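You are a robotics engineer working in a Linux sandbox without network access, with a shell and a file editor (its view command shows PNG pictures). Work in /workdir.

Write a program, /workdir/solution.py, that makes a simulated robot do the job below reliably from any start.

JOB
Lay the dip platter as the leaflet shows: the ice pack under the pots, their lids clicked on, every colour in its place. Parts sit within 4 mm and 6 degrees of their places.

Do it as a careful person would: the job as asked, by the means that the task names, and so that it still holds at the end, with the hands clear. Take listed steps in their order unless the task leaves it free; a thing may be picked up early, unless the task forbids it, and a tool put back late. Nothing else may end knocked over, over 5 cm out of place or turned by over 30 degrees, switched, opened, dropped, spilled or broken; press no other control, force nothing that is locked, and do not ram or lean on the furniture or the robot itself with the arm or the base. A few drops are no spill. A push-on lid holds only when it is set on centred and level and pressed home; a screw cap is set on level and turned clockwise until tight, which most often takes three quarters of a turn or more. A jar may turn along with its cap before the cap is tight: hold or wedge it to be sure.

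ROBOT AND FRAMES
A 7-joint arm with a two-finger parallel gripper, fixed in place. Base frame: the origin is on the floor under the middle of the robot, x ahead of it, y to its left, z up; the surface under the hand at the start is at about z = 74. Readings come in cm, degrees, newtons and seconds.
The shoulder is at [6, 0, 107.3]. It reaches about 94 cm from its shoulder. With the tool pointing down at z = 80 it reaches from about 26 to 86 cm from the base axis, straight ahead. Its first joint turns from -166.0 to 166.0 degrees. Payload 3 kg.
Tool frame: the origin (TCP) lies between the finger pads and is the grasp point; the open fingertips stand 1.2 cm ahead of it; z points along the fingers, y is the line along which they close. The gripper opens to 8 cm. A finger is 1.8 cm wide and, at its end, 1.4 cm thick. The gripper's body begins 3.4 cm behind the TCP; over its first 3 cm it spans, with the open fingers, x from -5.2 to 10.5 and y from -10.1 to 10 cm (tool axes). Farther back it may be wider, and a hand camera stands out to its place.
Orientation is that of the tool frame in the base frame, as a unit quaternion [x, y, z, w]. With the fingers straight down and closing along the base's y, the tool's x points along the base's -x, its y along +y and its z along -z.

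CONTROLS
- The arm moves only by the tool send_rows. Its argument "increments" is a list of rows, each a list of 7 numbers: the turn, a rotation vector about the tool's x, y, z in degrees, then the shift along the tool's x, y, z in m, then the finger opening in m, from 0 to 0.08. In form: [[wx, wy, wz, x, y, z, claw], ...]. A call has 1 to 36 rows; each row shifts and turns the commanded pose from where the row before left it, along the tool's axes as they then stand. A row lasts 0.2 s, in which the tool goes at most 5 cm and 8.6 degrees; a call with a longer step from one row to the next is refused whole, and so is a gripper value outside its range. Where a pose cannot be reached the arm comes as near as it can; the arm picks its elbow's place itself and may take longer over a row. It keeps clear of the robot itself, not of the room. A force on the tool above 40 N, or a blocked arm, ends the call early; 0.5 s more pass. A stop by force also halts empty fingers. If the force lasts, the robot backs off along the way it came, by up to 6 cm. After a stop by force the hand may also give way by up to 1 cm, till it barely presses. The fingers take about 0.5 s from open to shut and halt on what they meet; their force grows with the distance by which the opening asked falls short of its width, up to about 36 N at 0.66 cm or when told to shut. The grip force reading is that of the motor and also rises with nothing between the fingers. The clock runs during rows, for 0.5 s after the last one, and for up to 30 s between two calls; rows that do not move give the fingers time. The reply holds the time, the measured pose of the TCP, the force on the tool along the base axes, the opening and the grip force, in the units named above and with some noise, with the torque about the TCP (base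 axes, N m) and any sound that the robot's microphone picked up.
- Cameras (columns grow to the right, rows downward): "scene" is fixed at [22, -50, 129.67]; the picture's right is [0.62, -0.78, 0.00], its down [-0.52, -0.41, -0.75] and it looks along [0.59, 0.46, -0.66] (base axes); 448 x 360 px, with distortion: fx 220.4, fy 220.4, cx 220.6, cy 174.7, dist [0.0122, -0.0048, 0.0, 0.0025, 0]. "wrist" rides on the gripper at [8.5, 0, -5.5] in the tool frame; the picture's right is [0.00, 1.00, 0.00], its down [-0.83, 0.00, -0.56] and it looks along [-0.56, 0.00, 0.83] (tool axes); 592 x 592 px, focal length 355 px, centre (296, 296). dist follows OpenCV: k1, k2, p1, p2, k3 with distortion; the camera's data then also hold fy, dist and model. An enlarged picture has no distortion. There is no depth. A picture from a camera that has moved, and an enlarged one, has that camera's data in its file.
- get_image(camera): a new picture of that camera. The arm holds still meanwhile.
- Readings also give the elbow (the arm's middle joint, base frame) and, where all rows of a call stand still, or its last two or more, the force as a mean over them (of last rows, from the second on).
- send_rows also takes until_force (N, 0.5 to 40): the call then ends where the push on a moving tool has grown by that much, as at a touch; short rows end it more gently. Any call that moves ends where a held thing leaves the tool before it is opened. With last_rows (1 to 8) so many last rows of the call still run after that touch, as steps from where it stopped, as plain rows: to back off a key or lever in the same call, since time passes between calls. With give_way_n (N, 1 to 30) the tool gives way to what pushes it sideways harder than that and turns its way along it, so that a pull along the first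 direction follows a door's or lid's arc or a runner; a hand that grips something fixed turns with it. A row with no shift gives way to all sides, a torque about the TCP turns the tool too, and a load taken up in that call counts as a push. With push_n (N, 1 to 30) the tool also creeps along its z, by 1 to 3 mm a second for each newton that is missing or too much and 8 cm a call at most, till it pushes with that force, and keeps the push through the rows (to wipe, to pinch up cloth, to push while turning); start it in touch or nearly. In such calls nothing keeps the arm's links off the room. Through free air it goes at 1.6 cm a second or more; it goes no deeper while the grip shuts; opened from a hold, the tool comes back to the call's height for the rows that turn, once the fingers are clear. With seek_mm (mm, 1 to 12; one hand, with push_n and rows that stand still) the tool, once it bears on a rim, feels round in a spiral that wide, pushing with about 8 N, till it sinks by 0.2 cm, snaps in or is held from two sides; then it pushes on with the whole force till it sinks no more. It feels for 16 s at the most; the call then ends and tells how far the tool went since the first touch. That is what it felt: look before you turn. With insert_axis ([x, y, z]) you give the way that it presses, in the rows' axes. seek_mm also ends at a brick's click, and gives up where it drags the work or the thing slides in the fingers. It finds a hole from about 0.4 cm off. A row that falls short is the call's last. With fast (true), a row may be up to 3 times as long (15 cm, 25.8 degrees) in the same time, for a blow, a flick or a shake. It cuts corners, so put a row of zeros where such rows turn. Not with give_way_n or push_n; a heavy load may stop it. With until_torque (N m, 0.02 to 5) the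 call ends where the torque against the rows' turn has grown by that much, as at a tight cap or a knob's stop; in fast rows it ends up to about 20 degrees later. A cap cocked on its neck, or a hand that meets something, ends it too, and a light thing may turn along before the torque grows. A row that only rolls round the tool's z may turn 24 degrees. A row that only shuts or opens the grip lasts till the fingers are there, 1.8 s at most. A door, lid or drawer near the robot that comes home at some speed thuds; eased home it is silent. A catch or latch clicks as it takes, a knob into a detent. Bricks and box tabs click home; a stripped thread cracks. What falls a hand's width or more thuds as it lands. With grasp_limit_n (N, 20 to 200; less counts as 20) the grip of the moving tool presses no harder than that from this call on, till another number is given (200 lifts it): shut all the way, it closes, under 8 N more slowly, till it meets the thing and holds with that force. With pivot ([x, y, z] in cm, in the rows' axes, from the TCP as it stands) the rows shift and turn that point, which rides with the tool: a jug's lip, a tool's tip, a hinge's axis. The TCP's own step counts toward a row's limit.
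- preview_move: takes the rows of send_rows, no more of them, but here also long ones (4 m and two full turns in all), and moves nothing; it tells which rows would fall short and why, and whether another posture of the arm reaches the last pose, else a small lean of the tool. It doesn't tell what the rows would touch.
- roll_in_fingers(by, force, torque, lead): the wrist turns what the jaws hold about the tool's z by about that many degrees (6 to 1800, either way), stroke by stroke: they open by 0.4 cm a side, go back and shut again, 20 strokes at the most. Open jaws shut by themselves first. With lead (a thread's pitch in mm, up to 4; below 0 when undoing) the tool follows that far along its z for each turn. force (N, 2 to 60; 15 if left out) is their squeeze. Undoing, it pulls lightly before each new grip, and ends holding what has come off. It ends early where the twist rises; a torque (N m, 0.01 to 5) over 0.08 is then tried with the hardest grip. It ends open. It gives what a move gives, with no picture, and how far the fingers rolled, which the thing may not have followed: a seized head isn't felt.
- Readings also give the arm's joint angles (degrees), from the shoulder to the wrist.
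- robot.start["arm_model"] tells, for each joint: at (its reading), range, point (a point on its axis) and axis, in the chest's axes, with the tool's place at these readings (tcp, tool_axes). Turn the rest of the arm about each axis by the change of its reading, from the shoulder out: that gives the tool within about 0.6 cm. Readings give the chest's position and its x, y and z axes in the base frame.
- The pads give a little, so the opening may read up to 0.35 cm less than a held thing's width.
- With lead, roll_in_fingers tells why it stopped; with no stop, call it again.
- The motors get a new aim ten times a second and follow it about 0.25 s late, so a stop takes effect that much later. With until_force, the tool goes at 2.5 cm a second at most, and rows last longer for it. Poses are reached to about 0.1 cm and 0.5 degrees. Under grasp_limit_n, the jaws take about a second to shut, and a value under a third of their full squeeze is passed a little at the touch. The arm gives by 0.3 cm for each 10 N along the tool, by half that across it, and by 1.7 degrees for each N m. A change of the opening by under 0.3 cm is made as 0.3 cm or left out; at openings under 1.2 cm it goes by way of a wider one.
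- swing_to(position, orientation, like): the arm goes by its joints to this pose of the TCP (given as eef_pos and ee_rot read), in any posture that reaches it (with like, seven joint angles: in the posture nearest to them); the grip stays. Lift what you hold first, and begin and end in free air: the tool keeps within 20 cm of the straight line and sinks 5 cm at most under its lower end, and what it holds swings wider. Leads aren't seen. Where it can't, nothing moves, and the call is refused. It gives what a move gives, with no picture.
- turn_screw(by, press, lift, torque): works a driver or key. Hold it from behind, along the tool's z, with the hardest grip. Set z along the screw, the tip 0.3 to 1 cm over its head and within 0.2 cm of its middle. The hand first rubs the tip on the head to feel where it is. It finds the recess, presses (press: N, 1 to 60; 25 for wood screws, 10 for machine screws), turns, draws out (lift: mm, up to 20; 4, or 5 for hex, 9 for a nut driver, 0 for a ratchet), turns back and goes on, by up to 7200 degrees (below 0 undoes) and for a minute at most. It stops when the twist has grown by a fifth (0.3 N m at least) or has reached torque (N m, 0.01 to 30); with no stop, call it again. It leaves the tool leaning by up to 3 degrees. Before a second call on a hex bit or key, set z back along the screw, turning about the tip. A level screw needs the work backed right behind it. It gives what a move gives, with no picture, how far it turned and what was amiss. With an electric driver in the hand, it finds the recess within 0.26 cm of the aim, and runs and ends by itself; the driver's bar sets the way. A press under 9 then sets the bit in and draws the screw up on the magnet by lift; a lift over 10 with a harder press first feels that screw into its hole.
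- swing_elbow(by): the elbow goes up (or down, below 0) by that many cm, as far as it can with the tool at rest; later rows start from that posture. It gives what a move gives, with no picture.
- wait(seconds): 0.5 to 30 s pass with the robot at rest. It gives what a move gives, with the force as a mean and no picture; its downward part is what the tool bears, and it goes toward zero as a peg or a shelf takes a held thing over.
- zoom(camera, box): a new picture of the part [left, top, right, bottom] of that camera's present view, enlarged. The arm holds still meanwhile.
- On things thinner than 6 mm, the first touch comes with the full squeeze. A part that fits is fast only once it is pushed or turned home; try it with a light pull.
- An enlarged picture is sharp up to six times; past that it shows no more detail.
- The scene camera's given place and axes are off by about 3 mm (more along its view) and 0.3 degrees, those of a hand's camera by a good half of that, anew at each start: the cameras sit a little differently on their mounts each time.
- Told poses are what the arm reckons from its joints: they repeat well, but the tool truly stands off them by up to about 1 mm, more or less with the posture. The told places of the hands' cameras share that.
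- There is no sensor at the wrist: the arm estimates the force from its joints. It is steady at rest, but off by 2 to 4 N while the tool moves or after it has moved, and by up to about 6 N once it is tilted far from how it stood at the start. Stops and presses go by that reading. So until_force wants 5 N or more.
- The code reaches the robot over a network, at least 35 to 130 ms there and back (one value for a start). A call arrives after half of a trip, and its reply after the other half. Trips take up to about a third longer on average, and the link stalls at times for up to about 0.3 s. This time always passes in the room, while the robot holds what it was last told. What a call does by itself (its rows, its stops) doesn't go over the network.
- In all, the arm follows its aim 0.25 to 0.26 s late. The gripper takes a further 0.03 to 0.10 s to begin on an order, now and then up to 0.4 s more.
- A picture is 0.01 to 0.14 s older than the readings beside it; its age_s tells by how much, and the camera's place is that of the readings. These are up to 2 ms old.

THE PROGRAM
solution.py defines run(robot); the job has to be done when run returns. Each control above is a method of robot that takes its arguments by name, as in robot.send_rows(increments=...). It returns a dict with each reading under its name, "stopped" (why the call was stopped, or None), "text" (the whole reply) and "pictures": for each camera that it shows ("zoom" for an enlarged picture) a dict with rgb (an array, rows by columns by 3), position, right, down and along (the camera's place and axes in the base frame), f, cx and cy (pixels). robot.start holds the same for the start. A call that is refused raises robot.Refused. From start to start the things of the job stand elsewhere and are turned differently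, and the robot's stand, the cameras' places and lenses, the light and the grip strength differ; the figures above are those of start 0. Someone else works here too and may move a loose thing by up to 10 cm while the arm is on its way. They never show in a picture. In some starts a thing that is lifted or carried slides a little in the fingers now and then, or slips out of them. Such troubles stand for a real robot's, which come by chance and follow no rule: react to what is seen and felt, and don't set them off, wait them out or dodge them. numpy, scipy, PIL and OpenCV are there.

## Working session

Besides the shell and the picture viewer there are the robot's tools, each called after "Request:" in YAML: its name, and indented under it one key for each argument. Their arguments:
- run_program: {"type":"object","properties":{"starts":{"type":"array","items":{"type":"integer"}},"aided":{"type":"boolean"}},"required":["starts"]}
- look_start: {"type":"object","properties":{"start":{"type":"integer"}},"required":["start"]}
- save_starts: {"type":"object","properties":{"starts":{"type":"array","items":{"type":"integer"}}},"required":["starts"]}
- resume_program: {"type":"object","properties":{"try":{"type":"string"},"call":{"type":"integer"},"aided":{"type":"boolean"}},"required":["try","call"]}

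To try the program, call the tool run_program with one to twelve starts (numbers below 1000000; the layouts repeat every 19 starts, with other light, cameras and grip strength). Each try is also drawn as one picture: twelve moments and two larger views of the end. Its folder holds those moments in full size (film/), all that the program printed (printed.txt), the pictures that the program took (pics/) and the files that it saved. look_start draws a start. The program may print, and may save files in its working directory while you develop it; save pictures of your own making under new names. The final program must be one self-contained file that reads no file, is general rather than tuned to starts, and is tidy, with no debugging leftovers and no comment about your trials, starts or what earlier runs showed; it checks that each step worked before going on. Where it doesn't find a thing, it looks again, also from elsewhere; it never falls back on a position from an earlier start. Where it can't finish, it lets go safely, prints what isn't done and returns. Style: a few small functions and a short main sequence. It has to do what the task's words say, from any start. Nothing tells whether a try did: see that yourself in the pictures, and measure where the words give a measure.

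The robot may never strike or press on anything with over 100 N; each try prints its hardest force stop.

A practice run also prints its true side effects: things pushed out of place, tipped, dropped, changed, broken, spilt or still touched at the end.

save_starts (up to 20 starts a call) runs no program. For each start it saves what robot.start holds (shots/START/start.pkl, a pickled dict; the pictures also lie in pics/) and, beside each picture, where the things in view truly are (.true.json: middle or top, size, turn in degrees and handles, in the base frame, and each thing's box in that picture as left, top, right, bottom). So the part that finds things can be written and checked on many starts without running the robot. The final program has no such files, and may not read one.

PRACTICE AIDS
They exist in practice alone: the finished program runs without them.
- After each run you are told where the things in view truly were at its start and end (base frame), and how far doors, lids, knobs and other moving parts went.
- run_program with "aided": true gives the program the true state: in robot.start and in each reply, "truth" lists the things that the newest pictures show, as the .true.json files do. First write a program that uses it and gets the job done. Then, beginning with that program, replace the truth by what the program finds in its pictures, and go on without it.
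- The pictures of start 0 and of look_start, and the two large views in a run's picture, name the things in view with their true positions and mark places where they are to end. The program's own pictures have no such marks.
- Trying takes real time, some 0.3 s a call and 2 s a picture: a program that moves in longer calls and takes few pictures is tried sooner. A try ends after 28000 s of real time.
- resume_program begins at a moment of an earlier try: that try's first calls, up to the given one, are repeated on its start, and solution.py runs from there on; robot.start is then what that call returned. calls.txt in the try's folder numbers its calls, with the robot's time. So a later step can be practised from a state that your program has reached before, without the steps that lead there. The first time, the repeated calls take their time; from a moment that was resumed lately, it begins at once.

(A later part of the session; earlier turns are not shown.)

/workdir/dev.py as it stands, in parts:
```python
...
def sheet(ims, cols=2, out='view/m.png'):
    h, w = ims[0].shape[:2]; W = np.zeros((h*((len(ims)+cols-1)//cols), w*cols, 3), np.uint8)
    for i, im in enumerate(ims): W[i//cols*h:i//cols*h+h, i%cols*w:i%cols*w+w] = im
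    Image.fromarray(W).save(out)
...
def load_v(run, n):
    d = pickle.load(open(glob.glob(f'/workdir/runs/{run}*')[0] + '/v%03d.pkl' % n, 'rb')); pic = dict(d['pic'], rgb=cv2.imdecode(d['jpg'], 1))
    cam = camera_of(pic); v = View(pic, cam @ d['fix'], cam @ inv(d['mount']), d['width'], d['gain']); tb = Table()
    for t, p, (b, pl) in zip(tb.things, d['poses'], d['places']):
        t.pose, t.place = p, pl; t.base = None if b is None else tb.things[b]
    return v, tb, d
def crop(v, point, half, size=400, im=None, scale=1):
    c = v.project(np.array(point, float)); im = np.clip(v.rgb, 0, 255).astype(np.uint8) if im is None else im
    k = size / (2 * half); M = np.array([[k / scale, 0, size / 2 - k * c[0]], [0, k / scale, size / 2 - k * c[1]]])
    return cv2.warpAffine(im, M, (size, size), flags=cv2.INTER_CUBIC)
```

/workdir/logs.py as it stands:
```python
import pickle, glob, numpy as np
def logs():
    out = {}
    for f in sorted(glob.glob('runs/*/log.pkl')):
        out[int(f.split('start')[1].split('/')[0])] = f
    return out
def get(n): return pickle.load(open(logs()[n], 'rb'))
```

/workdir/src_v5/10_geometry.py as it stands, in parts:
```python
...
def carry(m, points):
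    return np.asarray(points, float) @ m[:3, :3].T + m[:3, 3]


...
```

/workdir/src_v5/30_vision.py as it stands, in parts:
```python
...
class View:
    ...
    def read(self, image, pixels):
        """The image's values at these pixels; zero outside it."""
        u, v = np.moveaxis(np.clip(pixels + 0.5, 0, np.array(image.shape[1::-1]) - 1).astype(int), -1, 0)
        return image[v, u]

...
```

Request:
run_program:
  starts: [47,50,51,53]
  aided: true

```text
start 47: the program ran to its end; ended at 9620 s after 4956 calls; force stops 0; side effects: dip spoon1 on the floor; picture: runs/026_start47/film.png
truly, at the start (base frame, cm): bamboo platter middle [68.1, 10.5, 76.4], turned -90.0 degrees; ice pack middle [66.7, 41.0, 75.7], turned -90.0 degrees; pot holder middle [75.5, 41.0, 77.2], turned -90.0 degrees; blue dip pot middle [75.9, -10.0, 77.4], turned -90.0 degrees; green dip pot middle [75.9, -17.5, 77.4], turned -90.0 degrees; red dip pot middle [81.1, -24.7, 77.2], turned 54.0 degrees; dip spoon middle [76.1, -31.5, 80.4], turned -90.0 degrees; dip spoon middle [68.6, -31.5, 80.4], turned -90.0 degrees; white divider middle [60.5, 47.5, 76.2], turned -90.0 degrees; white divider middle [60.5, 34.5, 76.2], turned -90.0 degrees; white divider middle [56.5, 47.5, 76.2], turned -90.0 degrees; white divider middle [56.5, 34.5, 76.2], turned -90.0 degrees; carrot bundle middle [58.7, -20.0, 76.5], turned -90.0 degrees; cucumber bundle middle [45.8, -16.7, 75.7], turned 75.0 degrees; red pepper bundle middle [58.7, -14.5, 76.5], turned -90.0 degrees; white radish bundle middle [58.7, -9.0, 76.5], turned -90.0 degrees
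truly, at the end (base frame, cm): bamboo platter middle [68.1, 10.5, 76.4], turned -90.0 degrees; ice pack middle [73.2, 10.5, 75.7], turned -90.0 degrees; pot holder middle [73.3, 10.4, 79.4], turned -90.0 degrees; blue dip pot middle [73.3, 10.3, 79.2], turned -72.0 degrees; green dip pot middle [73.5, 19.4, 79.2], turned -79.0 degrees; red dip pot middle [73.2, 1.7, 79.2], turned 109.0 degrees; dip spoon middle [63.3, 11.7, 75.2], turned -41.0 degrees; white divider middle [63.5, 16.3, 75.5], turned 1.0 degrees; white divider middle [59.3, 31.2, 76.2], turned -96.0 degrees; white divider middle [63.4, 2.5, 76.2], turned -180.0 degrees; white divider middle [62.8, 7.6, 75.9], turned -180.0 degrees; carrot bundle middle [63.5, 20.8, 76.5], turned -90.0 degrees; cucumber bundle middle [45.4, 22.5, 75.7], turned -60.0 degrees; red pepper bundle middle [63.4, 10.2, 77.2], turned -94.0 degrees; white radish bundle middle [63.5, 4.4, 76.5], turned -90.0 degrees; baby corn bundle middle [63.5, -0.1, 76.6], turned 91.0 degrees
ice pack: the fingers met something
pot holder: it slipped out of the fingers
spoon: dropped on purpose
spoon: dropped on purpose
spoon: it is not where it was
spoon: the spoon was not found
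spoon: the spoon was not found
spoon: it is not where it was
spoon: it is lost
spoon: it is lost
spoon: dropped on purpose
spoon: it is not where it was
spoon: it is lost
spoon: the spoon was not found
spoon: the spoon was not found
spoon: it is lost
spoon: the spoon was not found
spoon: the fingers did not close on it
spoon: no grasp is free
spoon: the fingers did not close on it
FAILED the spoon could not be laid
divider: dropped on purpose
divider: dropped on purpose
divider: it does not go in
divider: it does not go in
divider: it does not go in
divider: dropped on purpose
divider: it does not go in
divider: it slipped out of the fingers
divider: it does not go in
divider: it does not go in
divider: it does not go in
divider: the arm fell short
divider: the fingers did not close on it
FAILED the divider could not be laid
pepper bundle: dropped on purpose
radish bundle: it does not go in
radish bundle: dropped on purpose
cucumber bundle: dropped on purpose
cucumber bundle: the arm fell short
cucumber bundle: it does not go in
cucumber bundle: it does not go in
cucumber bundle: it slipped out of the fingers
cucumber bundle: it slipped out of the fingers
cucumber bundle: it does not go in
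carrot bundle: dropped on purpose
cucumber bundle: it is not where it was
FAILED the pepper bundle could not be laid
The platter is laid.
pics 1007 calls 4956 real 10466

start 50: the program ran to its end; ended at 6709 s after 3245 calls; force stops 0; side effects: none; picture: runs/026_start50/film.png
truly, at the start (base frame, cm): bamboo platter middle [68.1, 5.5, 76.4], turned -90.0 degrees; ice pack middle [66.7, 36.0, 75.7], turned -90.0 degrees; pot holder middle [75.5, 36.0, 77.2], turned -90.0 degrees; blue dip pot middle [75.4, -13.6, 77.4], turned -140.0 degrees; green dip pot middle [75.9, -22.5, 77.4], turned -90.0 degrees; red dip pot middle [77.8, -30.4, 77.4], turned -30.0 degrees; dip spoon middle [76.1, -36.5, 80.4], turned -90.0 degrees; dip spoon middle [68.6, -36.5, 80.4], turned -90.0 degrees; white divider middle [60.5, 42.5, 76.2], turned -90.0 degrees; white divider middle [60.5, 29.5, 76.2], turned -90.0 degrees; white divider middle [56.5, 42.5, 76.2], turned -90.0 degrees; white divider middle [56.5, 29.5, 76.2], turned -90.0 degrees; carrot bundle middle [58.7, -25.0, 76.5], turned -90.0 degrees; cucumber bundle middle [59.2, -37.7, 76.5], turned -2.0 degrees; red pepper bundle middle [46.1, -21.1, 75.7], turned -70.0 degrees; white radish bundle middle [58.7, -14.0, 76.5], turned -90.0 degrees
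truly, at the end (base frame, cm): bamboo platter middle [68.1, 5.5, 76.4], turned -90.0 degrees; ice pack middle [73.0, 5.6, 75.7], turned -90.0 degrees; pot holder middle [73.3, 5.7, 79.4], turned -90.0 degrees; blue dip pot middle [73.4, 5.7, 79.2], turned -16.0 degrees; green dip pot middle [73.4, 14.4, 79.2], turned -79.0 degrees; red dip pot middle [73.1, -3.3, 79.2], turned 0.0 degrees; dip spoon middle [81.6, -14.1, 74.5], turned 0.0 degrees; dip spoon middle [73.3, 10.1, 82.2], turned -81.0 degrees; white divider middle [63.6, 16.8, 75.0], turned -177.0 degrees; white divider middle [63.4, 8.2, 76.2], turned -180.0 degrees; white divider middle [51.7, 42.1, 74.2], turned -103.0 degrees; white divider middle [63.4, 2.9, 76.2], turned 179.0 degrees; carrot bundle middle [63.2, 15.9, 77.0], turned -93.0 degrees; cucumber bundle middle [63.4, 10.8, 76.5], turned -90.0 degrees; red pepper bundle middle [63.4, 5.5, 76.5], turned -89.0 degrees; white radish bundle middle [63.5, 0.3, 76.5], turned -90.0 degrees
lid: the fingers did not close on it
spoon: dropped on purpose
spoon: dropped on purpose
spoon: dropped on purpose
spoon: the fingers did not close on it
spoon: the fingers cannot get at it
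spoon: the fingers cannot get at it
spoon: the fingers cannot get at it
spoon: the fingers cannot get at it
spoon: the fingers cannot get at it
spoon: the fingers cannot get at it
spoon: the fingers cannot get at it
spoon: the fingers cannot get at it
spoon: the fingers cannot get at it
spoon: the fingers cannot get at it
spoon: the fingers cannot get at it
FAILED the spoon could not be laid
divider: dropped on purpose
divider: dropped on purpose
divider: dropped on purpose
divider: it is not where it was put
divider: no grasp is free
divider: the fingers did not close on it
divider: the fingers did not close on it
divider: it is not where it was
divider: it is lost
divider: it is not where it was
divider: it is lost
divider: the fingers did not close on it
divider: it is not where it was
divider: it is lost
divider: it is lost
divider: it is lost
divider: it is lost
divider: the fingers did not close on it
divider: it is lost
divider: it is not where it was
divider: the fingers did not close on it
FAILED the divider could not be laid
pepper bundle: dropped on purpose
cucumber bundle: dropped on purpose
carrot bundle: dropped on purpose
The platter is laid.
pics 684 calls 3245 real 6487

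start 51: the program ran to its end; ended at 2859 s after 1626 calls; force stops 0; side effects: none; picture: runs/026_start51/film.png
truly, at the start (base frame, cm): bamboo platter middle [68.1, 15.5, 76.4], turned -90.0 degrees; ice pack middle [66.7, 46.0, 75.7], turned -90.0 degrees; pot holder middle [75.5, 46.0, 77.2], turned -90.0 degrees; blue dip pot middle [75.9, -5.0, 77.4], turned -90.0 degrees; green dip pot middle [75.9, -12.5, 77.4], turned -90.0 degrees; red dip pot middle [75.9, -20.0, 77.4], turned -90.0 degrees; dip spoon middle [76.1, -26.5, 80.4], turned -90.0 degrees; dip spoon middle [68.6, -26.5, 80.4], turned -90.0 degrees; white divider middle [60.5, 52.5, 76.2], turned -90.0 degrees; white divider middle [60.5, 39.5, 76.2], turned -90.0 degrees; white divider middle [56.5, 52.5, 76.2], turned -90.0 degrees; white divider middle [56.5, 39.5, 76.2], turned -90.0 degrees; carrot bundle middle [40.4, -15.7, 75.7], turned -122.0 degrees; cucumber bundle middle [58.7, -26.0, 76.5], turned -90.0 degrees; red pepper bundle middle [43.0, -26.4, 75.7], turned 50.0 degrees; white radish bundle middle [58.7, -4.0, 76.5], turned -90.0 degrees
truly, at the end (base frame, cm): bamboo platter middle [68.2, 15.5, 76.4], turned -90.0 degrees; ice pack middle [73.0, 15.5, 75.7], turned -90.0 degrees; pot holder middle [73.1, 15.3, 79.4], turned -90.0 degrees; blue dip pot middle [73.1, 15.5, 79.2], turned -85.0 degrees; green dip pot middle [73.0, 24.3, 79.2], turned -87.0 degrees; red dip pot middle [73.1, 6.7, 79.2], turned 46.0 degrees; dip spoon middle [73.1, 10.7, 82.2], turned -78.0 degrees; dip spoon middle [73.0, 19.6, 82.2], turned -82.0 degrees; white divider middle [63.6, 23.5, 76.2], turned -180.0 degrees; white divider middle [63.5, 18.2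, 76.2], turned -180.0 degrees; white divider middle [63.5, 7.5, 76.2], turned 0.0 degrees; white divider middle [63.6, 12.9, 76.2], turned -180.0 degrees; carrot bundle middle [63.5, 26.1, 76.5], turned -90.0 degrees; cucumber bundle middle [63.3, 20.8, 76.5], turned 89.0 degrees; red pepper bundle middle [63.6, 15.4, 76.5], turned 90.0 degrees; white radish bundle middle [63.5, 10.2, 76.5], turned -90.0 degrees
spoon: dropped on purpose
spoon: dropped on purpose
spoon: dropped on purpose
spoon: dropped on purpose
divider: dropped on purpose
divider: the fingers met something
divider: it is not where it was
divider: it is not where it was
divider: the fingers met something
divider: the fingers did not close on it
divider: the fingers did not close on it
divider: it is not where it was
solution.py:1577: RuntimeWarning: invalid value encountered in arccos
  return 'ERR %s yaw %.1f tilt %.0f/%.0f' % ((mid - t['centre']) @ S[:3, :3], (yaw_of(at) - t['yaw'] - 90 + 90) % 180 - 90, np.degrees(np.arccos(min(1, at[2, 2]))), t['tilt'])
corn bundle: dropped on purpose
pepper bundle: dropped on purpose
cucumber bundle: dropped on purpose
pepper bundle: the arm fell short
pepper bundle: the arm fell short
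pepper bundle: the arm fell short
pepper bundle: it is not where it was put
carrot bundle: dropped on purpose
carrot bundle: the fingers met something
The platter is laid.
pics 312 calls 1626 real 2743

start 53: the program ran to its end; ended at 6547 s after 3061 calls; force stops 0; side effects: dip spoon1 on the floor; picture: runs/026_start53/film.png
truly, at the start (base frame, cm): bamboo platter middle [68.1, 10.5, 76.4], turned -90.0 degrees; ice pack middle [66.7, 41.0, 75.7], turned -90.0 degrees; pot holder middle [75.5, 41.0, 77.2], turned -90.0 degrees; blue dip pot middle [75.9, -10.0, 77.4], turned -90.0 degrees; green dip pot middle [81.8, -17.8, 77.0], turned -124.0 degrees; red dip pot middle [75.9, -25.0, 77.4], turned -90.0 degrees; dip spoon middle [76.1, -31.5, 80.4], turned -90.0 degrees; dip spoon middle [68.6, -31.5, 80.4], turned -90.0 degrees; white divider middle [60.5, 47.5, 76.2], turned -90.0 degrees; white divider middle [60.5, 34.5, 76.2], turned -90.0 degrees; white divider middle [56.5, 47.5, 76.2], turned -90.0 degrees; white divider middle [56.5, 34.5, 76.2], turned -90.0 degrees; carrot bundle middle [58.7, -20.0, 76.5], turned -90.0 degrees; cucumber bundle middle [46.4, -28.0, 75.7], turned 102.0 degrees; red pepper bundle middle [44.4, -19.4, 75.7], turned -53.0 degrees; white radish bundle middle [58.7, -9.0, 76.5], turned -90.0 degrees
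truly, at the end (base frame, cm): bamboo platter middle [68.1, 10.5, 76.4], turned -90.0 degrees; ice pack middle [73.0, 10.6, 75.7], turned -90.0 degrees; pot holder middle [73.2, 10.6, 79.4], turned -90.0 degrees; blue dip pot middle [73.2, 10.6, 79.2], turned -78.0 degrees; green dip pot middle [73.2, 19.4, 79.2], turned -62.0 degrees; red dip pot middle [73.3, 1.7, 79.2], turned 50.0 degrees; dip spoon middle [73.1, 6.2, 82.2], turned -90.0 degrees; dip spoon middle [96.3, -56.4, 0.5], turned -104.0 degrees; white divider middle [63.5, 18.5, 76.2], turned -180.0 degrees; white divider middle [63.4, 13.2, 76.2], turned -180.0 degrees; white divider middle [63.4, 2.6, 76.2], turned -180.0 degrees; white divider middle [63.4, 7.8, 76.2], turned -180.0 degrees; carrot bundle middle [63.5, 21.0, 76.6], turned -90.0 degrees; cucumber bundle middle [63.4, 15.8, 76.5], turned 90.0 degrees; red pepper bundle middle [63.4, 10.5, 76.5], turned -90.0 degrees; white radish bundle middle [63.5, 5.5, 76.5], turned -89.0 degrees
spoon: dropped on purpose
spoon: it is lost
spoon: it is not where it was
spoon: the fingers cannot get at it
spoon: it is lost
spoon: it is not where it was
spoon: it is lost
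spoon: it is not where it was
spoon: it is lost
spoon: it is not where it was
spoon: the fingers did not close on it
spoon: it is not where it was
spoon: it is lost
spoon: the fingers did not close on it
spoon: it is lost
spoon: it is lost
FAILED the spoon could not be laid
divider: dropped on purpose
divider: dropped on purpose
carrot bundle: dropped on purpose
cucumber bundle: the fingers met something
cucumber bundle: it is not where it was
cucumber bundle: dropped on purpose
The platter is laid.
pics 664 calls 3061 real 6604
```

```bash
cd /workdir; for r in 47 50 51 53; do echo == $r; grep -E "DROP|FAILED|left the tool" runs/026_start$r/log.txt | cut -c1-140; done
```

```text
== 47
 28 c125 t236     send_rows stopped in row 7: the held thing left the tool; th None F [0.2, -0.3, 2.1] w 0.0 [-7.21 25.95  8.64]
 75 c446 t735 DROP spoon [ 5.26  1.17 11.13]
 85 c496 t835 DROP spoon [  0.86 -38.64   9.97]
260 c1241 t2466 DROP spoon [ 5.3  -4.54 11.27]
562 c2532 t5332 FAILED the spoon could not be laid
569 c2574 t5400 DROP divider [-5.22 -0.93  9.16]
591 c2673 t5632 DROP divider [-6.74 19.13  7.35]
678 c3165 t6501 DROP divider [-4.72  2.52  7.44]
717 c3386 t6899     send_rows stopped in row 3: the held thing left the tool; th None F [-0.7, 2.3, 2.6] w 0.0 [-3.89  2.51  9.35]
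792 c3820 t7677 FAILED the divider could not be laid
798 c3856 t7734 DROP pepper bundle [ -9.48 -25.12   6.16]
853 c4118 t8276 DROP radish bundle [-9.98 -0.11  7.82]
881 c4262 t8504 DROP cucumber bundle [-22.43 -27.27   6.37]
930 c4535 t8962     send_rows stopped in row 20: the held thing left the tool; t None F [-3.2, 1.8, 5.1] w 0.29 [-15.16   9.27   8.35]
940 c4582 t9047     send_rows stopped in row 4: the held thing left the tool; th None F [-3.0, 0.3, 4.8] w 1.94 [-16.62   9.84   4.56]
965 c4726 t9281 DROP carrot bundle [-4.74 10.6   6.45]
1007 c4956 t9620 FAILED the pepper bundle could not be laid
== 50
 59 c378 t641 DROP spoon [ 4.58  1.35 11.26]
 69 c428 t746 DROP spoon [  5.81 -13.12  11.  ]
 79 c478 t845 DROP spoon [-15.88   8.92   7.23]
184 c956 t1706 FAILED the spoon could not be laid
186 c970 t1736 DROP divider [-11.65  37.     6.57]
196 c1019 t1834 DROP divider [-8.13 10.63  7.92]
211 c1097 t1980 DROP divider [-4.56  8.12  9.26]
630 c2964 t6182 FAILED the divider could not be laid
636 c3002 t6242 DROP pepper bundle [-10.4   -8.82   7.12]
650 c3075 t6368 DROP cucumber bundle [ -8.67 -38.19   6.86]
674 c3196 t6619 DROP carrot bundle [-4.76 10.08  7.78]
== 51
 46 c302 t490 DROP spoon [  0.42 -41.91   6.64]
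 56 c350 t584 DROP spoon [  0.53 -41.96   6.59]
 74 c447 t760 DROP spoon [  5.81 -16.22  10.97]
 84 c497 t858 DROP spoon [-27.58   3.22   8.13]
 98 c569 t993 DROP divider [-8.22 14.5   7.94]
204 c1086 t1938 DROP corn bundle [ -8.74 -27.17   6.76]
228 c1222 t2141 DROP pepper bundle [-4.9   0.01  8.83]
240 c1284 t2248 DROP cucumber bundle [-5.21 -0.14  7.65]
291 c1524 t2678 DROP carrot bundle [-27.73 -31.41   6.25]
== 53
 45 c294 t497 DROP spoon [  0.67 -38.87  10.14]
553 c2476 t5505 FAILED the spoon could not be laid
560 c2520 t5577 DROP divider [-7.79  9.6   8.02]
580 c2623 t5766 DROP divider [-4.78  9.64  9.24]
612 c2799 t6078 DROP carrot bundle [ -8.37 -21.95   6.66]
648 c2980 t6412 DROP cucumber bundle [-5.76  2.4   7.46]
```

```bash
cd /workdir && for r in 47 50 51 53; do echo == $r; grep -A14 -E "DROP spoon" runs/026_start$r/log.txt | grep -E "DROP|(search|confirm) spoon|send_rows|wait" | sed -E 's/\[[0-9., ]+\] \[/[/' | cut -c1-150; done
```

```text
== 47
 75 c446 t735 DROP spoon [ 5.26  1.17 11.13]
 81 c474 t774 search spoon True [ 7.05 -5.05 11.35] ERR [-2.13 -0.84  0.87] yaw 80.7 tilt 166/42
 83 c482 t804 confirm spoon True [ 7.28 -5.81 11.29] ERR [-1.35 -2.04  0.89] yaw 32.0 tilt 163/42 
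 83 c482 t804 confirm spoon True [  0.43 -41.98   0.8 ] ERR [0.01 0.02 0.05] yaw 0.0 tilt 0/0 
 85 c496 t835 DROP spoon [  0.86 -38.64   9.97]
 85 c497 t836     send_rows None thud F [-1.8, -1.4, 1.9] w 3.39 [  0.79 -38.61  20.03]
 91 c523 t874 search spoon False [  0.87 -38.64   9.98] (true far [78.4  7.2 79.1])
 97 c548 t927 search spoon True [ 7.46 -3.26  4.28] (true far [78.4  7.2 79.1])
 99 c556 t961 confirm spoon False [ 7.46 -3.26  4.28] (true far [78.4  7.2 79.1]) 
105 c581 t995 search spoon True [14.03 -2.49  0.69] ERR [ 0.24  0.11 -0.1 ] yaw 5.0 tilt 40/42
107 c589 t1032 confirm spoon True [14.02 -2.46  0.78] ERR [ 0.2   0.11 -0.03] yaw 7.8 tilt 41/42 
260 c1241 t2466 DROP spoon [ 5.3  -4.54 11.27]
266 c1269 t2505 search spoon True [-5.39 -5.97  1.25] ERR [ 0.01 -0.05 -0.01] yaw -0.9 tilt 90/90
268 c1277 t2534 confirm spoon True [-5.22 -6.    1.25] ERR [ 0.06 -0.06 -0.01] yaw 0.3 tilt 90/90 
268 c1277 t2534 confirm spoon False [ 12.27 -12.74   2.52] (true far [64.1 10.  75.3]) 
268 c1277 t2534 search spoon True [ 11.25 -12.34   0.09] (true far [64.1 10.  75.3])
== 50
 59 c378 t641 DROP spoon [ 4.58  1.35 11.26]
 65 c406 t682 search spoon True [-5.26  0.84  1.3 ] ERR [-0.12 -0.01  0.12] yaw 31.4 tilt 85/85
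 67 c414 t712 confirm spoon True [-5.13  0.79  1.32] ERR [-0.07 -0.08  0.2 ] yaw 31.7 tilt 84/85 
 67 c414 t712 confirm spoon True [  8.02 -42.02   0.8 ] ERR [ 0.01 -0.02  0.  ] yaw -0.0 tilt 0/0 
 69 c428 t746 DROP spoon [  5.81 -13.12  11.  ]
 75 c455 t785 search spoon True [ 13.59 -25.17   0.44] ERR [ 0.01  0.02 -0.04] yaw 0.4 tilt 90/90
 77 c463 t808 confirm spoon True [ 13.51 -25.22   0.45] ERR [-0.04 -0.03 -0.04] yaw 0.3 tilt 90/90 
 77 c463 t808 confirm spoon True [-5.22  0.84  1.4 ] ERR [-0.11 -0.03  0.15] yaw 31.6 tilt 85/85 
 79 c478 t845 DROP spoon [-15.88   8.92   7.23]
 85 c505 t883 search spoon True [-14.27   8.11   2.58] ERR [ 0.23  0.07 -0.32] yaw -40.1 tilt 90/104
 87 c513 t914 confirm spoon True [-13.61   7.36   2.58] ERR [ 0.99 -0.3  -0.31] yaw -36.1 tilt 90/104 
 87 c513 t914 confirm spoon True [ 13.62 -25.18   0.44] ERR [ 0.04  0.02 -0.04] yaw 0.8 tilt 90/90 
== 51
 46 c302 t490 DROP spoon [  0.42 -41.91   6.64]
 52 c329 t530 search spoon True [  0.55 -41.99   0.8 ] ERR [-0.1   0.02  0.03] yaw -0.1 tilt 0/1
 54 c337 t559 confirm spoon True [  0.56 -42.     0.8 ] ERR [-0.09  0.01  0.03] yaw -0.1 tilt 0/1 
 54 c337 t559 confirm spoon True [  7.98 -42.07   0.8 ] ERR [-0.07  0.03  0.03] yaw -0.1 tilt 0/0 
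 56 c350 t584 DROP spoon [  0.53 -41.96   6.59]
 62 c377 t623 search spoon True [  0.3 -42.1   0.8] ERR [-0.01  0.09  0.04] yaw -0.1 tilt 0/2
 64 c385 t651 confirm spoon True [  0.27 -42.12   0.8 ] ERR [-0.04  0.07  0.04] yaw 0.0 tilt 0/2 
 64 c385 t651 confirm spoon True [  7.99 -42.05   0.8 ] ERR [-0.02  0.04  0.04] yaw -0.0 tilt 0/0 
 74 c447 t760 DROP spoon [  5.81 -16.22  10.97]
 80 c474 t798 search spoon True [  5.9  -20.82   1.14] ERR [ 0.03 -0.06  0.11] yaw 30.7 tilt 58/58
 82 c482 t827 confirm spoon True [  5.73 -20.88   1.43] ERR [-0.07 -0.08  0.37] yaw 29.5 tilt 59/58 
 82 c482 t827 confirm spoon True [4.87 4.45 2.6 ] ERR [-0.02  0.04  0.03] yaw -2.9 tilt 0/0 off 0.07 0.0
 84 c497 t858 DROP spoon [-27.58   3.22   8.13]
 90 c524 t894 search spoon True [-24.85  -1.72   0.45] ERR [ 0.05 -0.02 -0.03] yaw -0.2 tilt 90/90
 92 c532 t926 confirm spoon True [-24.89  -1.75   0.68] ERR [-0.03 -0.04  0.21] yaw 8.5 tilt 90/90 
 92 c532 t926 confirm spoon True [4.86 4.45 2.6 ] ERR [-0.01  0.05  0.03] yaw -1.6 tilt 0/0 off 0.07 0.0
== 53
 45 c294 t497 DROP spoon [  0.67 -38.87  10.14]
 45 c295 t499     send_rows None thud, thud, thud F [-1.7, 0.4, 1.1] w 1.88 [  0.65 -38.86  18.51]
 51 c321 t539 search spoon False [  0.66 -38.87  10.06] (true far [ 76.1 -31.5  80.4])
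 57 c346 t593 search spoon True [9.07 8.99 0.9 ] (true far [ 76.1 -31.5  80.4])
 59 c354 t631 confirm spoon False [9.07 8.99 0.9 ] (true far [ 76.1 -31.5  80.4]) 
 65 c379 t667 search spoon False [9.04 9.03 0.91] (true far [ 76.1 -31.5  80.4])
 71 c404 t727 search spoon True [11.49  4.01 12.57] (true far [ 76.1 -31.5  80.4])
 73 c413 t771 confirm spoon False [11.49  4.01 12.57] (true far [ 76.1 -31.5  80.4]) 
 79 c438 t807 search spoon False [11.46  4.01 12.58] (true far [ 76.1 -31.5  80.4])
 85 c463 t868 search spoon True [11.48  3.98 12.54] (true far [ 76.1 -31.5  80.4])
```

```bash
cd /workdir && for r in runs/01[5-9]* runs/02*; do [ -f $r/log.txt ] && grep -B4 -h -E "left the tool" $r/log.txt | grep -E "left the tool|plan " | tail -20 | sed "s|^|${r#runs/} |" | sed -E 's/send_rows stopped in//; s/the held thing left the tool; th?//' | cut -c1-150; done | head -70
```

```text
016_start0  83 c540 t828      row 3:  None F [0.0, -0.3, 0.3] w 0.0 [ -9.16 -19.52   8.77]
020_start40  82 c516 t814 plan radish bundle  pick [-0. -0. -0.] put [0. 0. 0.] open 3.9
020_start40  83 c524 t824      row 4:  None F [1.2, -0.4, 0.3] w 2.24 [ -9.34 -19.37   5.29]
020_start48   9 c35 t86 plan ice pack  pick [135.  -0.  -0.] put [135.   0.   0.] open 6.0
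020_start48  10 c44 t98      row 3:  None F [0.6, 0.3, -1.7] w 2.86 [-1.33 30.36  8.2 ]
021_start48  81 c486 t880 plan spoon  pick [-45.  -5.  -5.] put [-45.  -5.  -5.] open 1.7
021_start48  82 c490 t888 plan spoon  pick [-45.  -5.  -5.] put [-45.  -5.  -5.] open 1.7
021_start48  83 c499 t902      row 12:  None F [-0.4, -1.0, 0.3] w 0.0 [  3.41 -11.99  20.36]
022_start42  87 c547 t855 plan corn bundle  pick [-74.   0.   0.] put [ 0.  0. -0.] open 4.3
022_start42  88 c557 t868      row 4:  None F [-1.7, -1.8, -0.5] w 1.49 [-17.65 -28.5    9.06]
022_start65  78 c502 t813 plan divider  pick [135.   5.   5.] put [45.  5. -5.] open 1.4
022_start65  79 c512 t828      row 12:  None F [2.2, -0.2, -1.5] w 0.0 [-5.71 17.17 10.94]
022_start67  71 c486 t789 plan spoon  pick [-45.  -5.  -5.] put [-45.  -4.  -4.] open 1.7
022_start67  72 c490 t797 plan spoon  pick [-45.  -5.  -5.] put [-45.  -4.  -4.] open 1.7
022_start67  73 c500 t812      row 11:  thud F [0.1, -1.6, -1.7] w 0.0 [  3.18 -15.73  20.66]
022_start67  82 c542 t887 plan spoon  pick [ 30. -19.  33.] put [ 45.  37. -37.] open 3.4
022_start67  83 c552 t903      row 18:  thud F [0.7, 1.7, -3.6] w 0.0 [ 2.42 -4.82 21.04]
022_start67 100 c637 t1061 plan spoon  pick [210.  23. -39.] put [ 45.  32. -32.] open 3.4
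022_start67 101 c647 t1076      row 10:  thud F [-0.4, 0.3, -1.5] w 0.0 [-21.25  -5.69  19.94]
023_start52 251 c1311 t2253 plan radish bundle  pick [ 0. -0.  0.] put [-0.  0. -0.] open 3.9
023_start52 252 c1321 t2266      row 6:  None F [1.5, -0.8, -0.1] w 0.75 [-5.29 -7.02 10.12]
023_start52 287 c1510 t2577 plan corn bundle  pick [59. -0.  0.] put [-0.  0. -0.] open 4.3
023_start52 288 c1519 t2588      row 3:  None F [1.7, -0.3, 1.9] w 1.26 [-25.76 -35.95   9.88]
026_start47  26 c111 t208 plan pot holder PARK pick [30.  4. -7.] put [45.  5. -5.] open 2.8
026_start47  27 c115 t222 plan pot holder PARK pick [30.  4. -7.] put [45.  5. -5.] open 2.8
026_start47  28 c125 t236      row 7:  None F [0.2, -0.3, 2.1] w 0.0 [-7.21 25.95  8.64]
026_start47 715 c3372 t6876 plan divider  pick [ 0.  0. -0.] put [ 0.  0. -0.] open 1.4
026_start47 716 c3377 t6887 plan divider  pick [0. 0. 0.] put [ 0.  0. -0.] open 1.4
026_start47 717 c3386 t6899      row 3:  None F [-0.7, 2.3, 2.6] w 0.0 [-3.89  2.51  9.35]
026_start47 928 c4521 t8927 plan cucumber bundle  pick [210.  -0.   0.] put [ 0.  0. -0.] open 4.3
026_start47 929 c4525 t8945 plan cucumber bundle  pick [210.   0.  -0.] put [ 0.  0. -0.] open 4.3
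026_start47 930 c4535 t8962      row 20:  None F [-3.2, 1.8, 5.1] w 0.29 [-15.16   9.27   8.35]
026_start47 938 c4570 t9023 plan cucumber bundle  pick [-44.   0.   0.] put [ 0. -0. -0.] open 4.3
026_start47 939 c4574 t9037 plan cucumber bundle  pick [-43.   0.   0.] put [ 0. -0. -0.] open 4.3
026_start47 940 c4582 t9047      row 4:  None F [-3.0, 0.3, 4.8] w 1.94 [-16.62   9.84   4.56]
```

```bash
cd /workdir && sed -n '/^ *7[5-9] c/p;/^ *8[0-9] c/p' runs/026_start50/log.txt | grep -E "plan|DROP|spoon|!!" | cut -c1-170 | head -40; ls runs/026_start53 | head; ls runs/026_start53/film | head -20
```

```text
 75 c455 t785 search spoon True [0.1, 0.77, 0.83, 0.8, 0.78, 0.63, 0.84, 0.75] [ 13.59 -25.17   0.44] ERR [ 0.01  0.02 -0.04] yaw 0.4 tilt 90/90
 77 c463 t808 confirm spoon True [0.77, 0.76, 0.72] [ 13.51 -25.22   0.45] ERR [-0.04 -0.03 -0.04] yaw 0.3 tilt 90/90 
 77 c463 t808 confirm spoon True [0.66, 0.67] [-5.22  0.84  1.4 ] ERR [-0.11 -0.03  0.15] yaw 31.6 tilt 85/85 
 77 c463 t808 plan spoon PARK pick [-66.   9. -13.] put [ 41. -12. -20.] open 1.9
 77 c463 t808 plan spoon NONE
 78 c468 t828 confirm spoon True [0.56, 0.53] [-5.22  0.78  1.19] ERR [-0.13 -0.09  0.01] yaw 32.6 tilt 85/85 
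 78 c468 t828 plan spoon PARK pick [-66.   9. -15.] put [ 41. -12. -20.] open 1.9
 79 c478 t845 DROP spoon [-15.88   8.92   7.23]
 79 c478 t845   !! put_down dropped on purpose
 85 c505 t883 search spoon True [0.53, 0.57, 0.4, 0.39, 0.46, 0.47, 0.56, 0.51] [-14.27   8.11   2.58] ERR [ 0.23  0.07 -0.32] yaw -40.1 tilt 90/104
 87 c513 t914 confirm spoon True [0.44, 0.46, 0.45] [-13.61   7.36   2.58] ERR [ 0.99 -0.3  -0.31] yaw -36.1 tilt 90/104 
 87 c513 t914 confirm spoon True [0.81, 0.82, 0.74] [ 13.62 -25.18   0.44] ERR [ 0.04  0.02 -0.04] yaw 0.8 tilt 90/90 
 87 c513 t914 plan spoon PARK pick [-12.  -0.  -0.] put [45. -0. -0.] open 3.4
 87 c513 t914 plan spoon NONE
 88 c517 t931 confirm spoon True [0.4, 0.41, 0.38] [-12.85   7.36   2.58] ERR [ 1.73 -0.39 -0.32] yaw -37.0 tilt 90/104 
 88 c517 t931 plan spoon PARK pick [-13.  -0.  -0.] put [45. -0. -0.] open 3.4
 88 c523 t943   !! pick_up the fingers did not close on it
 88 c523 t943   !! pick_up the fingers did not close on it
calls.txt
film
film.png
log.txt
pics
printed.txt
solution.py
v001.pkl
v002.pkl
v003.pkl
00_0s.png
01_126s.png
02_251s.png
03_619s.png
04_999s.png
05_1536s.png
06_2148s.png
07_3184s.png
08_3716s.png
09_4572s.png
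10_5345s.png
11_6547s.png
```

```bash
cd /workdir && f() { awk -v a=$2 -v b=$3 '$1>=a && $1<=b' runs/026_start$1/log.txt; }; f 50 186 300 | grep -E "DROP|search div|plan div|!! (pick|hover|put)|CHECK|confirm divider (False|True).*" | grep -v -E "off 0\.[0-3]" | sed -E 's/ c[0-9]+ t[0-9]+//' | uniq | cut -c1-175 | head -90
```

```text
186 DROP divider [-11.65  37.     6.57]
186   !! put_down dropped on purpose
192 search divider True [0.16, 0.48, 0.35, 0.85, 0.84, 0.85, 0.83, 0.54] [-15.05  36.23   0.22] ERR [ 0.03 -0.01  0.04] yaw -0.4 tilt 90/90
194 confirm divider True [0.77, 0.76, 0.75, 0.55] [-15.02  36.3    0.22] ERR [0.05 0.06 0.04] yaw -0.2 tilt 90/90 
194 confirm divider True [0.84, 0.84, 0.83, 0.82, 0.83] [-11.62  23.97   0.8 ] ERR [0.01 0.   0.02] yaw 0.1 tilt 0/0 
194 confirm divider True [0.7, 0.68, 0.74, 0.74, 0.7] [-7.6  23.96  0.8 ] ERR [ 0.03 -0.01  0.02] yaw -0.1 tilt 0/0 
194 confirm divider True [0.86, 0.87, 0.86, 0.86, 0.86] [-7.63 36.95  0.8 ] ERR [ 0.01 -0.02  0.02] yaw 0.0 tilt 0/0 
194 plan divider PARK pick [77. 29. -7.] put [ 47.  22. -21.] open 3.0
194 plan divider  pick [90. -0. -0.] put [ 0.  0. -0.] open 1.4
195 confirm divider True [0.95, 0.88, 0.95, 0.95, 0.94] [-11.6   24.06   0.8 ] ERR [0.04 0.1  0.02] yaw 0.1 tilt 0/0 
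195 plan divider  pick [90. -0. -0.] put [ 0.  0. -0.] open 1.4
196 DROP divider [-8.13 10.63  7.92]
196   !! put_down dropped on purpose
202 search divider True [0.74, 0.31, 0.35, 0.74, 0.38, 0.75, 0.49, 0.64] [-12.97  13.12   0.76] ERR [-0.01 -0.07  0.1 ] yaw 1.5 tilt 90/82
204 confirm divider True [0.75, 0.75, 0.56, 0.73] [-13.01  13.17   0.76] ERR [-0.02 -0.01  0.11] yaw 0.3 tilt 90/82 
204 confirm divider True [0.82, 0.83, 0.82, 0.52] [-15.07  36.22   0.22] ERR [ 0.01 -0.02  0.06] yaw -0.3 tilt 90/90 
204 confirm divider True [0.76, 0.76, 0.76, 0.79, 0.78] [-7.63 23.96  0.8 ] ERR [ 0.01 -0.    0.04] yaw -0.1 tilt 0/0 
204 confirm divider True [0.85, 0.82, 0.84, 0.84, 0.84] [-7.63 36.95  0.8 ] ERR [ 0.01 -0.01  0.04] yaw -0.0 tilt 0/0 
204 plan divider PARK pick [77. 22. -5.] put [ 47.  16. -15.] open 3.0
204 plan divider PARK pick [203.  18. -41.] put [  0.  -0. -45.] open 3.8
204 plan divider  pick [90. -0. -0.] put [ 0.  0. -0.] open 1.4
205 confirm divider True [0.95, 0.95, 0.95, 0.94, 0.94] [-7.57 24.03  0.8 ] ERR [0.06 0.07 0.05] yaw 0.1 tilt 0/0 
205 plan divider  pick [90. -0. -0.] put [ 0.  0. -0.] open 1.4
209 plan divider PARK pick [77. 22. -5.] put [ 47.  16. -15.] open 3.0
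209 plan divider PARK pick [203.  18. -41.] put [  0.  -0. -45.] open 3.8
209 plan divider  pick [90. -0. -0.] put [ 0.  0. -0.] open 1.4
210 confirm divider True [0.95, 0.94, 0.93, 0.93, 0.94] [-7.57 37.02  0.8 ] ERR [0.07 0.06 0.04] yaw 0.0 tilt 0/0 
210 plan divider  pick [90. -0. -0.] put [ 0.  0. -0.] open 1.4
211 DROP divider [-4.56  8.12  9.26]
211   !! put_down dropped on purpose
217 search divider False [0.24, 0.17, 0.36, 0.41, 0.31, 0.4, 0.18, 0.24] [-4.57  8.11  9.27] (true far [63.4 15.  76.2])
223 search divider True [0.33, 0.42, 0.34, 0.32, 0.22, 0.45, 0.36, 0.52] [6.58 6.31 8.27] (true far [63.4 15.  76.2])
225 confirm divider True [0.36, 0.36] [6.92 6.16 8.05] (true far [63.4 15.  76.2]) 
225 confirm divider True [0.8, 0.81, 0.81, 0.53] [-15.07  36.22   0.22] ERR [0.04 0.05 0.07] yaw -0.6 tilt 90/90 
225 confirm divider True [0.74, 0.75, 0.54, 0.64] [-12.98  13.09   0.77] ERR [ 0.01 -0.03  0.13] yaw 1.2 tilt 90/82 
225 plan divider PARK pick [76. 22. -5.] put [ 46.  16. -16.] open 3.0
225 plan divider PARK pick [204.  18. -41.] put [  0.  -0. -45.] open 3.8
225 plan divider NONE
226 confirm divider True [0.84, 0.68, 0.69, 0.74] [-14.2   15.69   0.77] ERR [-0.08 -0.01  0.13] yaw 0.0 tilt 90/82 
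226 plan divider PARK pick [203.  18. -41.] put [  0.  -0. -45.] open 3.8
230 confirm divider False [0.24] [-25.5   21.     4.47] (true far [47.5 27.2 74.2]) 
230 confirm divider False [0.29] [-25.5   21.     4.47] (true far [47.5 27.2 74.2]) 
236 search divider True [0.49, 0.47, 0.49, 0.27, 0.87, 0.88, 0.87, 0.66] [-20.3   22.96   0.22] ERR [ 0.07 -0.08 -0.08] yaw -0.8 tilt 90/90
238 confirm divider True [0.81, 0.81, 0.8, 0.53] [-20.31  22.95   0.22] ERR [ 0.05 -0.08 -0.08] yaw -0.8 tilt 90/90 
238 confirm divider True [0.83, 0.83, 0.84, 0.53] [-17.79  36.87   0.22] ERR [-0.02 -0.02 -0.08] yaw -0.6 tilt 90/90 
238 confirm divider True [0.36, 0.38] [6.47 6.35 8.69] (true far [63.4 15.  76.2]) 
238 plan divider PARK pick [76. 22. -5.] put [ 46.  16. -16.] open 3.0
238 plan divider PARK pick [-10.   6.  37.] put [ 45.  37. -37.] open 3.8
238 plan divider NONE
239 confirm divider True [0.92, 0.91, 0.88, 0.61] [-20.34  22.97   0.22] ERR [ 0.04 -0.07 -0.08] yaw -0.2 tilt 90/90 
239 plan divider PARK pick [-9.  6. 37.] put [ 45.  37. -37.] open 3.8
243 confirm divider True [0.44, 0.44, 0.44] [-27.4   25.99   4.47] ERR [ 0.09  0.05 -0.13] yaw 89.8 tilt 90/90 
243 CHECK divider off 35.31 98.5
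243 plan divider PARK pick [76. 22. -5.] put [ 16.   6. -22.] open 3.0
243 plan divider  pick [-45.  37.  37.] put [  0.   0. -38.] open 1.4
243 plan divider NONE
244 confirm divider True [0.91, 0.91, 0.91] [-27.53  25.98   4.48] ERR [-0.04  0.04 -0.13] yaw 89.8 tilt 90/90 
244 plan divider  pick [-45.  37.  37.] put [  0.   0. -38.] open 1.4
248 plan divider PARK pick [76. 22. -5.] put [ 46.  16. -16.] open 3.0
248 plan divider NONE
249 confirm divider True [0.84, 0.81, 0.86, 0.38] [-14.99  36.28   0.22] ERR [ 0.06  0.04 -0.08] yaw -0.0 tilt 90/90 
249 plan divider NONE
249   !! hover_over no grasp is free
255 search divider True [0.14, 0.13, 0.15, 0.02, 0.83, 0.83, 0.83, 0.52] [-15.06  36.22   0.22] ERR [-0.   -0.03 -0.05] yaw -0.7 tilt 90/90
257 confirm divider True [0.8, 0.8, 0.8, 0.53] [-14.97  36.24   0.22] ERR [ 0.08 -0.03 -0.05] yaw -0.2 tilt 90/90 
257 confirm divider False [0.33] [6.47 6.38 8.66] (true far [63.4 15.  76.2]) 
257 search divider True [0.28, 0.25, 0.36, 0.35, 0.31, 0.5, 0.41, 0.38] [5.03 7.37 9.07] (true far [63.4 15.  76.2])
257 plan divider NONE
257 plan divider  pick [ 39. -44. -15.] put [  0.   0. -15.] open 1.4
258 confirm divider True [0.42, 0.44] [5.4  6.85 9.19] (true far [63.4 15.  76.2]) 
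258 plan divider  pick [ 36. -39. -18.] put [  0.   0. -15.] open 1.4
258   !! pick_up the fingers did not close on it
264 search divider True [0.36, 0.25, 0.37, 0.47, 0.33, 0.35, 0.37, 0.43] [5.46 7.27 9.32] (true far [63.4 15.  76.2])
266 confirm divider True [0.43, 0.42] [5.1  7.1  9.92] (true far [63.4 15.  76.2]) 
266 confirm divider True [0.84, 0.84, 0.83, 0.56] [-17.78  36.87   0.23] ERR [ 0.02 -0.05 -0.04] yaw -0.5 tilt 90/90 
266 plan divider PARK pick [77. 22. -5.] put [ 46.  16. -16.] open 3.0
266 plan divider  pick [ 35. -44. -10.] put [  0.   0. -15.] open 1.4
267 confirm divider True [0.39, 0.36] [ 5.16  6.14 10.34] (true far [63.4 15.  76.2]) 
267 plan divider  pick [ 38. -36. -10.] put [  0.   0. -23.] open 1.4
267   !! pick_up the fingers did not close on it
273 search divider True [0.35, 0.17, 0.24, 0.55, 0.28, 0.34, 0.53, 0.4] [ 4.99  4.3  13.3 ] (true far [63.4  8.2 76.2])
275 confirm divider True [0.5, 0.57] [ 5.3   4.45 13.72] (true far [63.4  8.2 76.2]) 
275 confirm divider True [0.83, 0.83, 0.83, 0.56] [-15.07  36.21   0.23] ERR [ 0.   -0.04 -0.02] yaw -0.5 tilt 90/90 
275 plan divider PARK pick [76. 22. -5.] put [ 46.  16. -16.] open 3.0
275 plan divider  pick [ 55. -32. -19.] put [  0.   0. -15.] open 1.4
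276 confirm divider False [0.35] [ 5.3   4.45 13.72] (true far [63.4  8.2 76.2]) 
276   !! hover_over it is not where it was
282 search divider False [0.27, 0.28, 0.36, 0.15, 0.44, 0.18, 0.17, 0.32] [ 5.29  4.45 13.73] (true far [63.4  8.2 76.2])
288 search divider True [0.47, 0.44, 0.37, 0.58, 0.38, 0.22, 0.34, 0.51] [11.38  6.3  10.92] (true far [63.4 15.  76.2])
290 confirm divider False [0.27] [11.38  6.3  10.92] (true far [63.4 15.  76.2]) 
```

```bash
cd /workdir && cat > q.py <<'EOF'
exec(open('dev.py').read())
ims=[]
for run,n,p in [('026_start50',214,(-4.6,9.5,2)),('026_start50',215,(-4.6,9.5,2)),('026_start50',220,(-4.6,9.5,2)),('026_start50',225,(-4.6,9.5,2))]:
    v,tb,d=load_v(run,n); ims.append(crop(v,carry(tb.boards.pose,p),130,480))
    if n==214: print([ (t['centre'],t['yaw'],t['tilt'],t['foot_top_z']) for t in d['truth'] if 'divider' in t['name']])
sheet(ims,2)
EOF
python q.py
```

```text
[([63.4, 15.0, 76.2], -175.0, 0, [74.8, 77.6]), ([63.4, 8.2, 76.2], -180.0, 0, [74.8, 77.6]), ([51.7, 42.1, 74.2], -103.0, 90, [74.0, 74.4]), ([54.6, 20.0, 74.7], -157.0, 82, [74.0, 75.4])]
```

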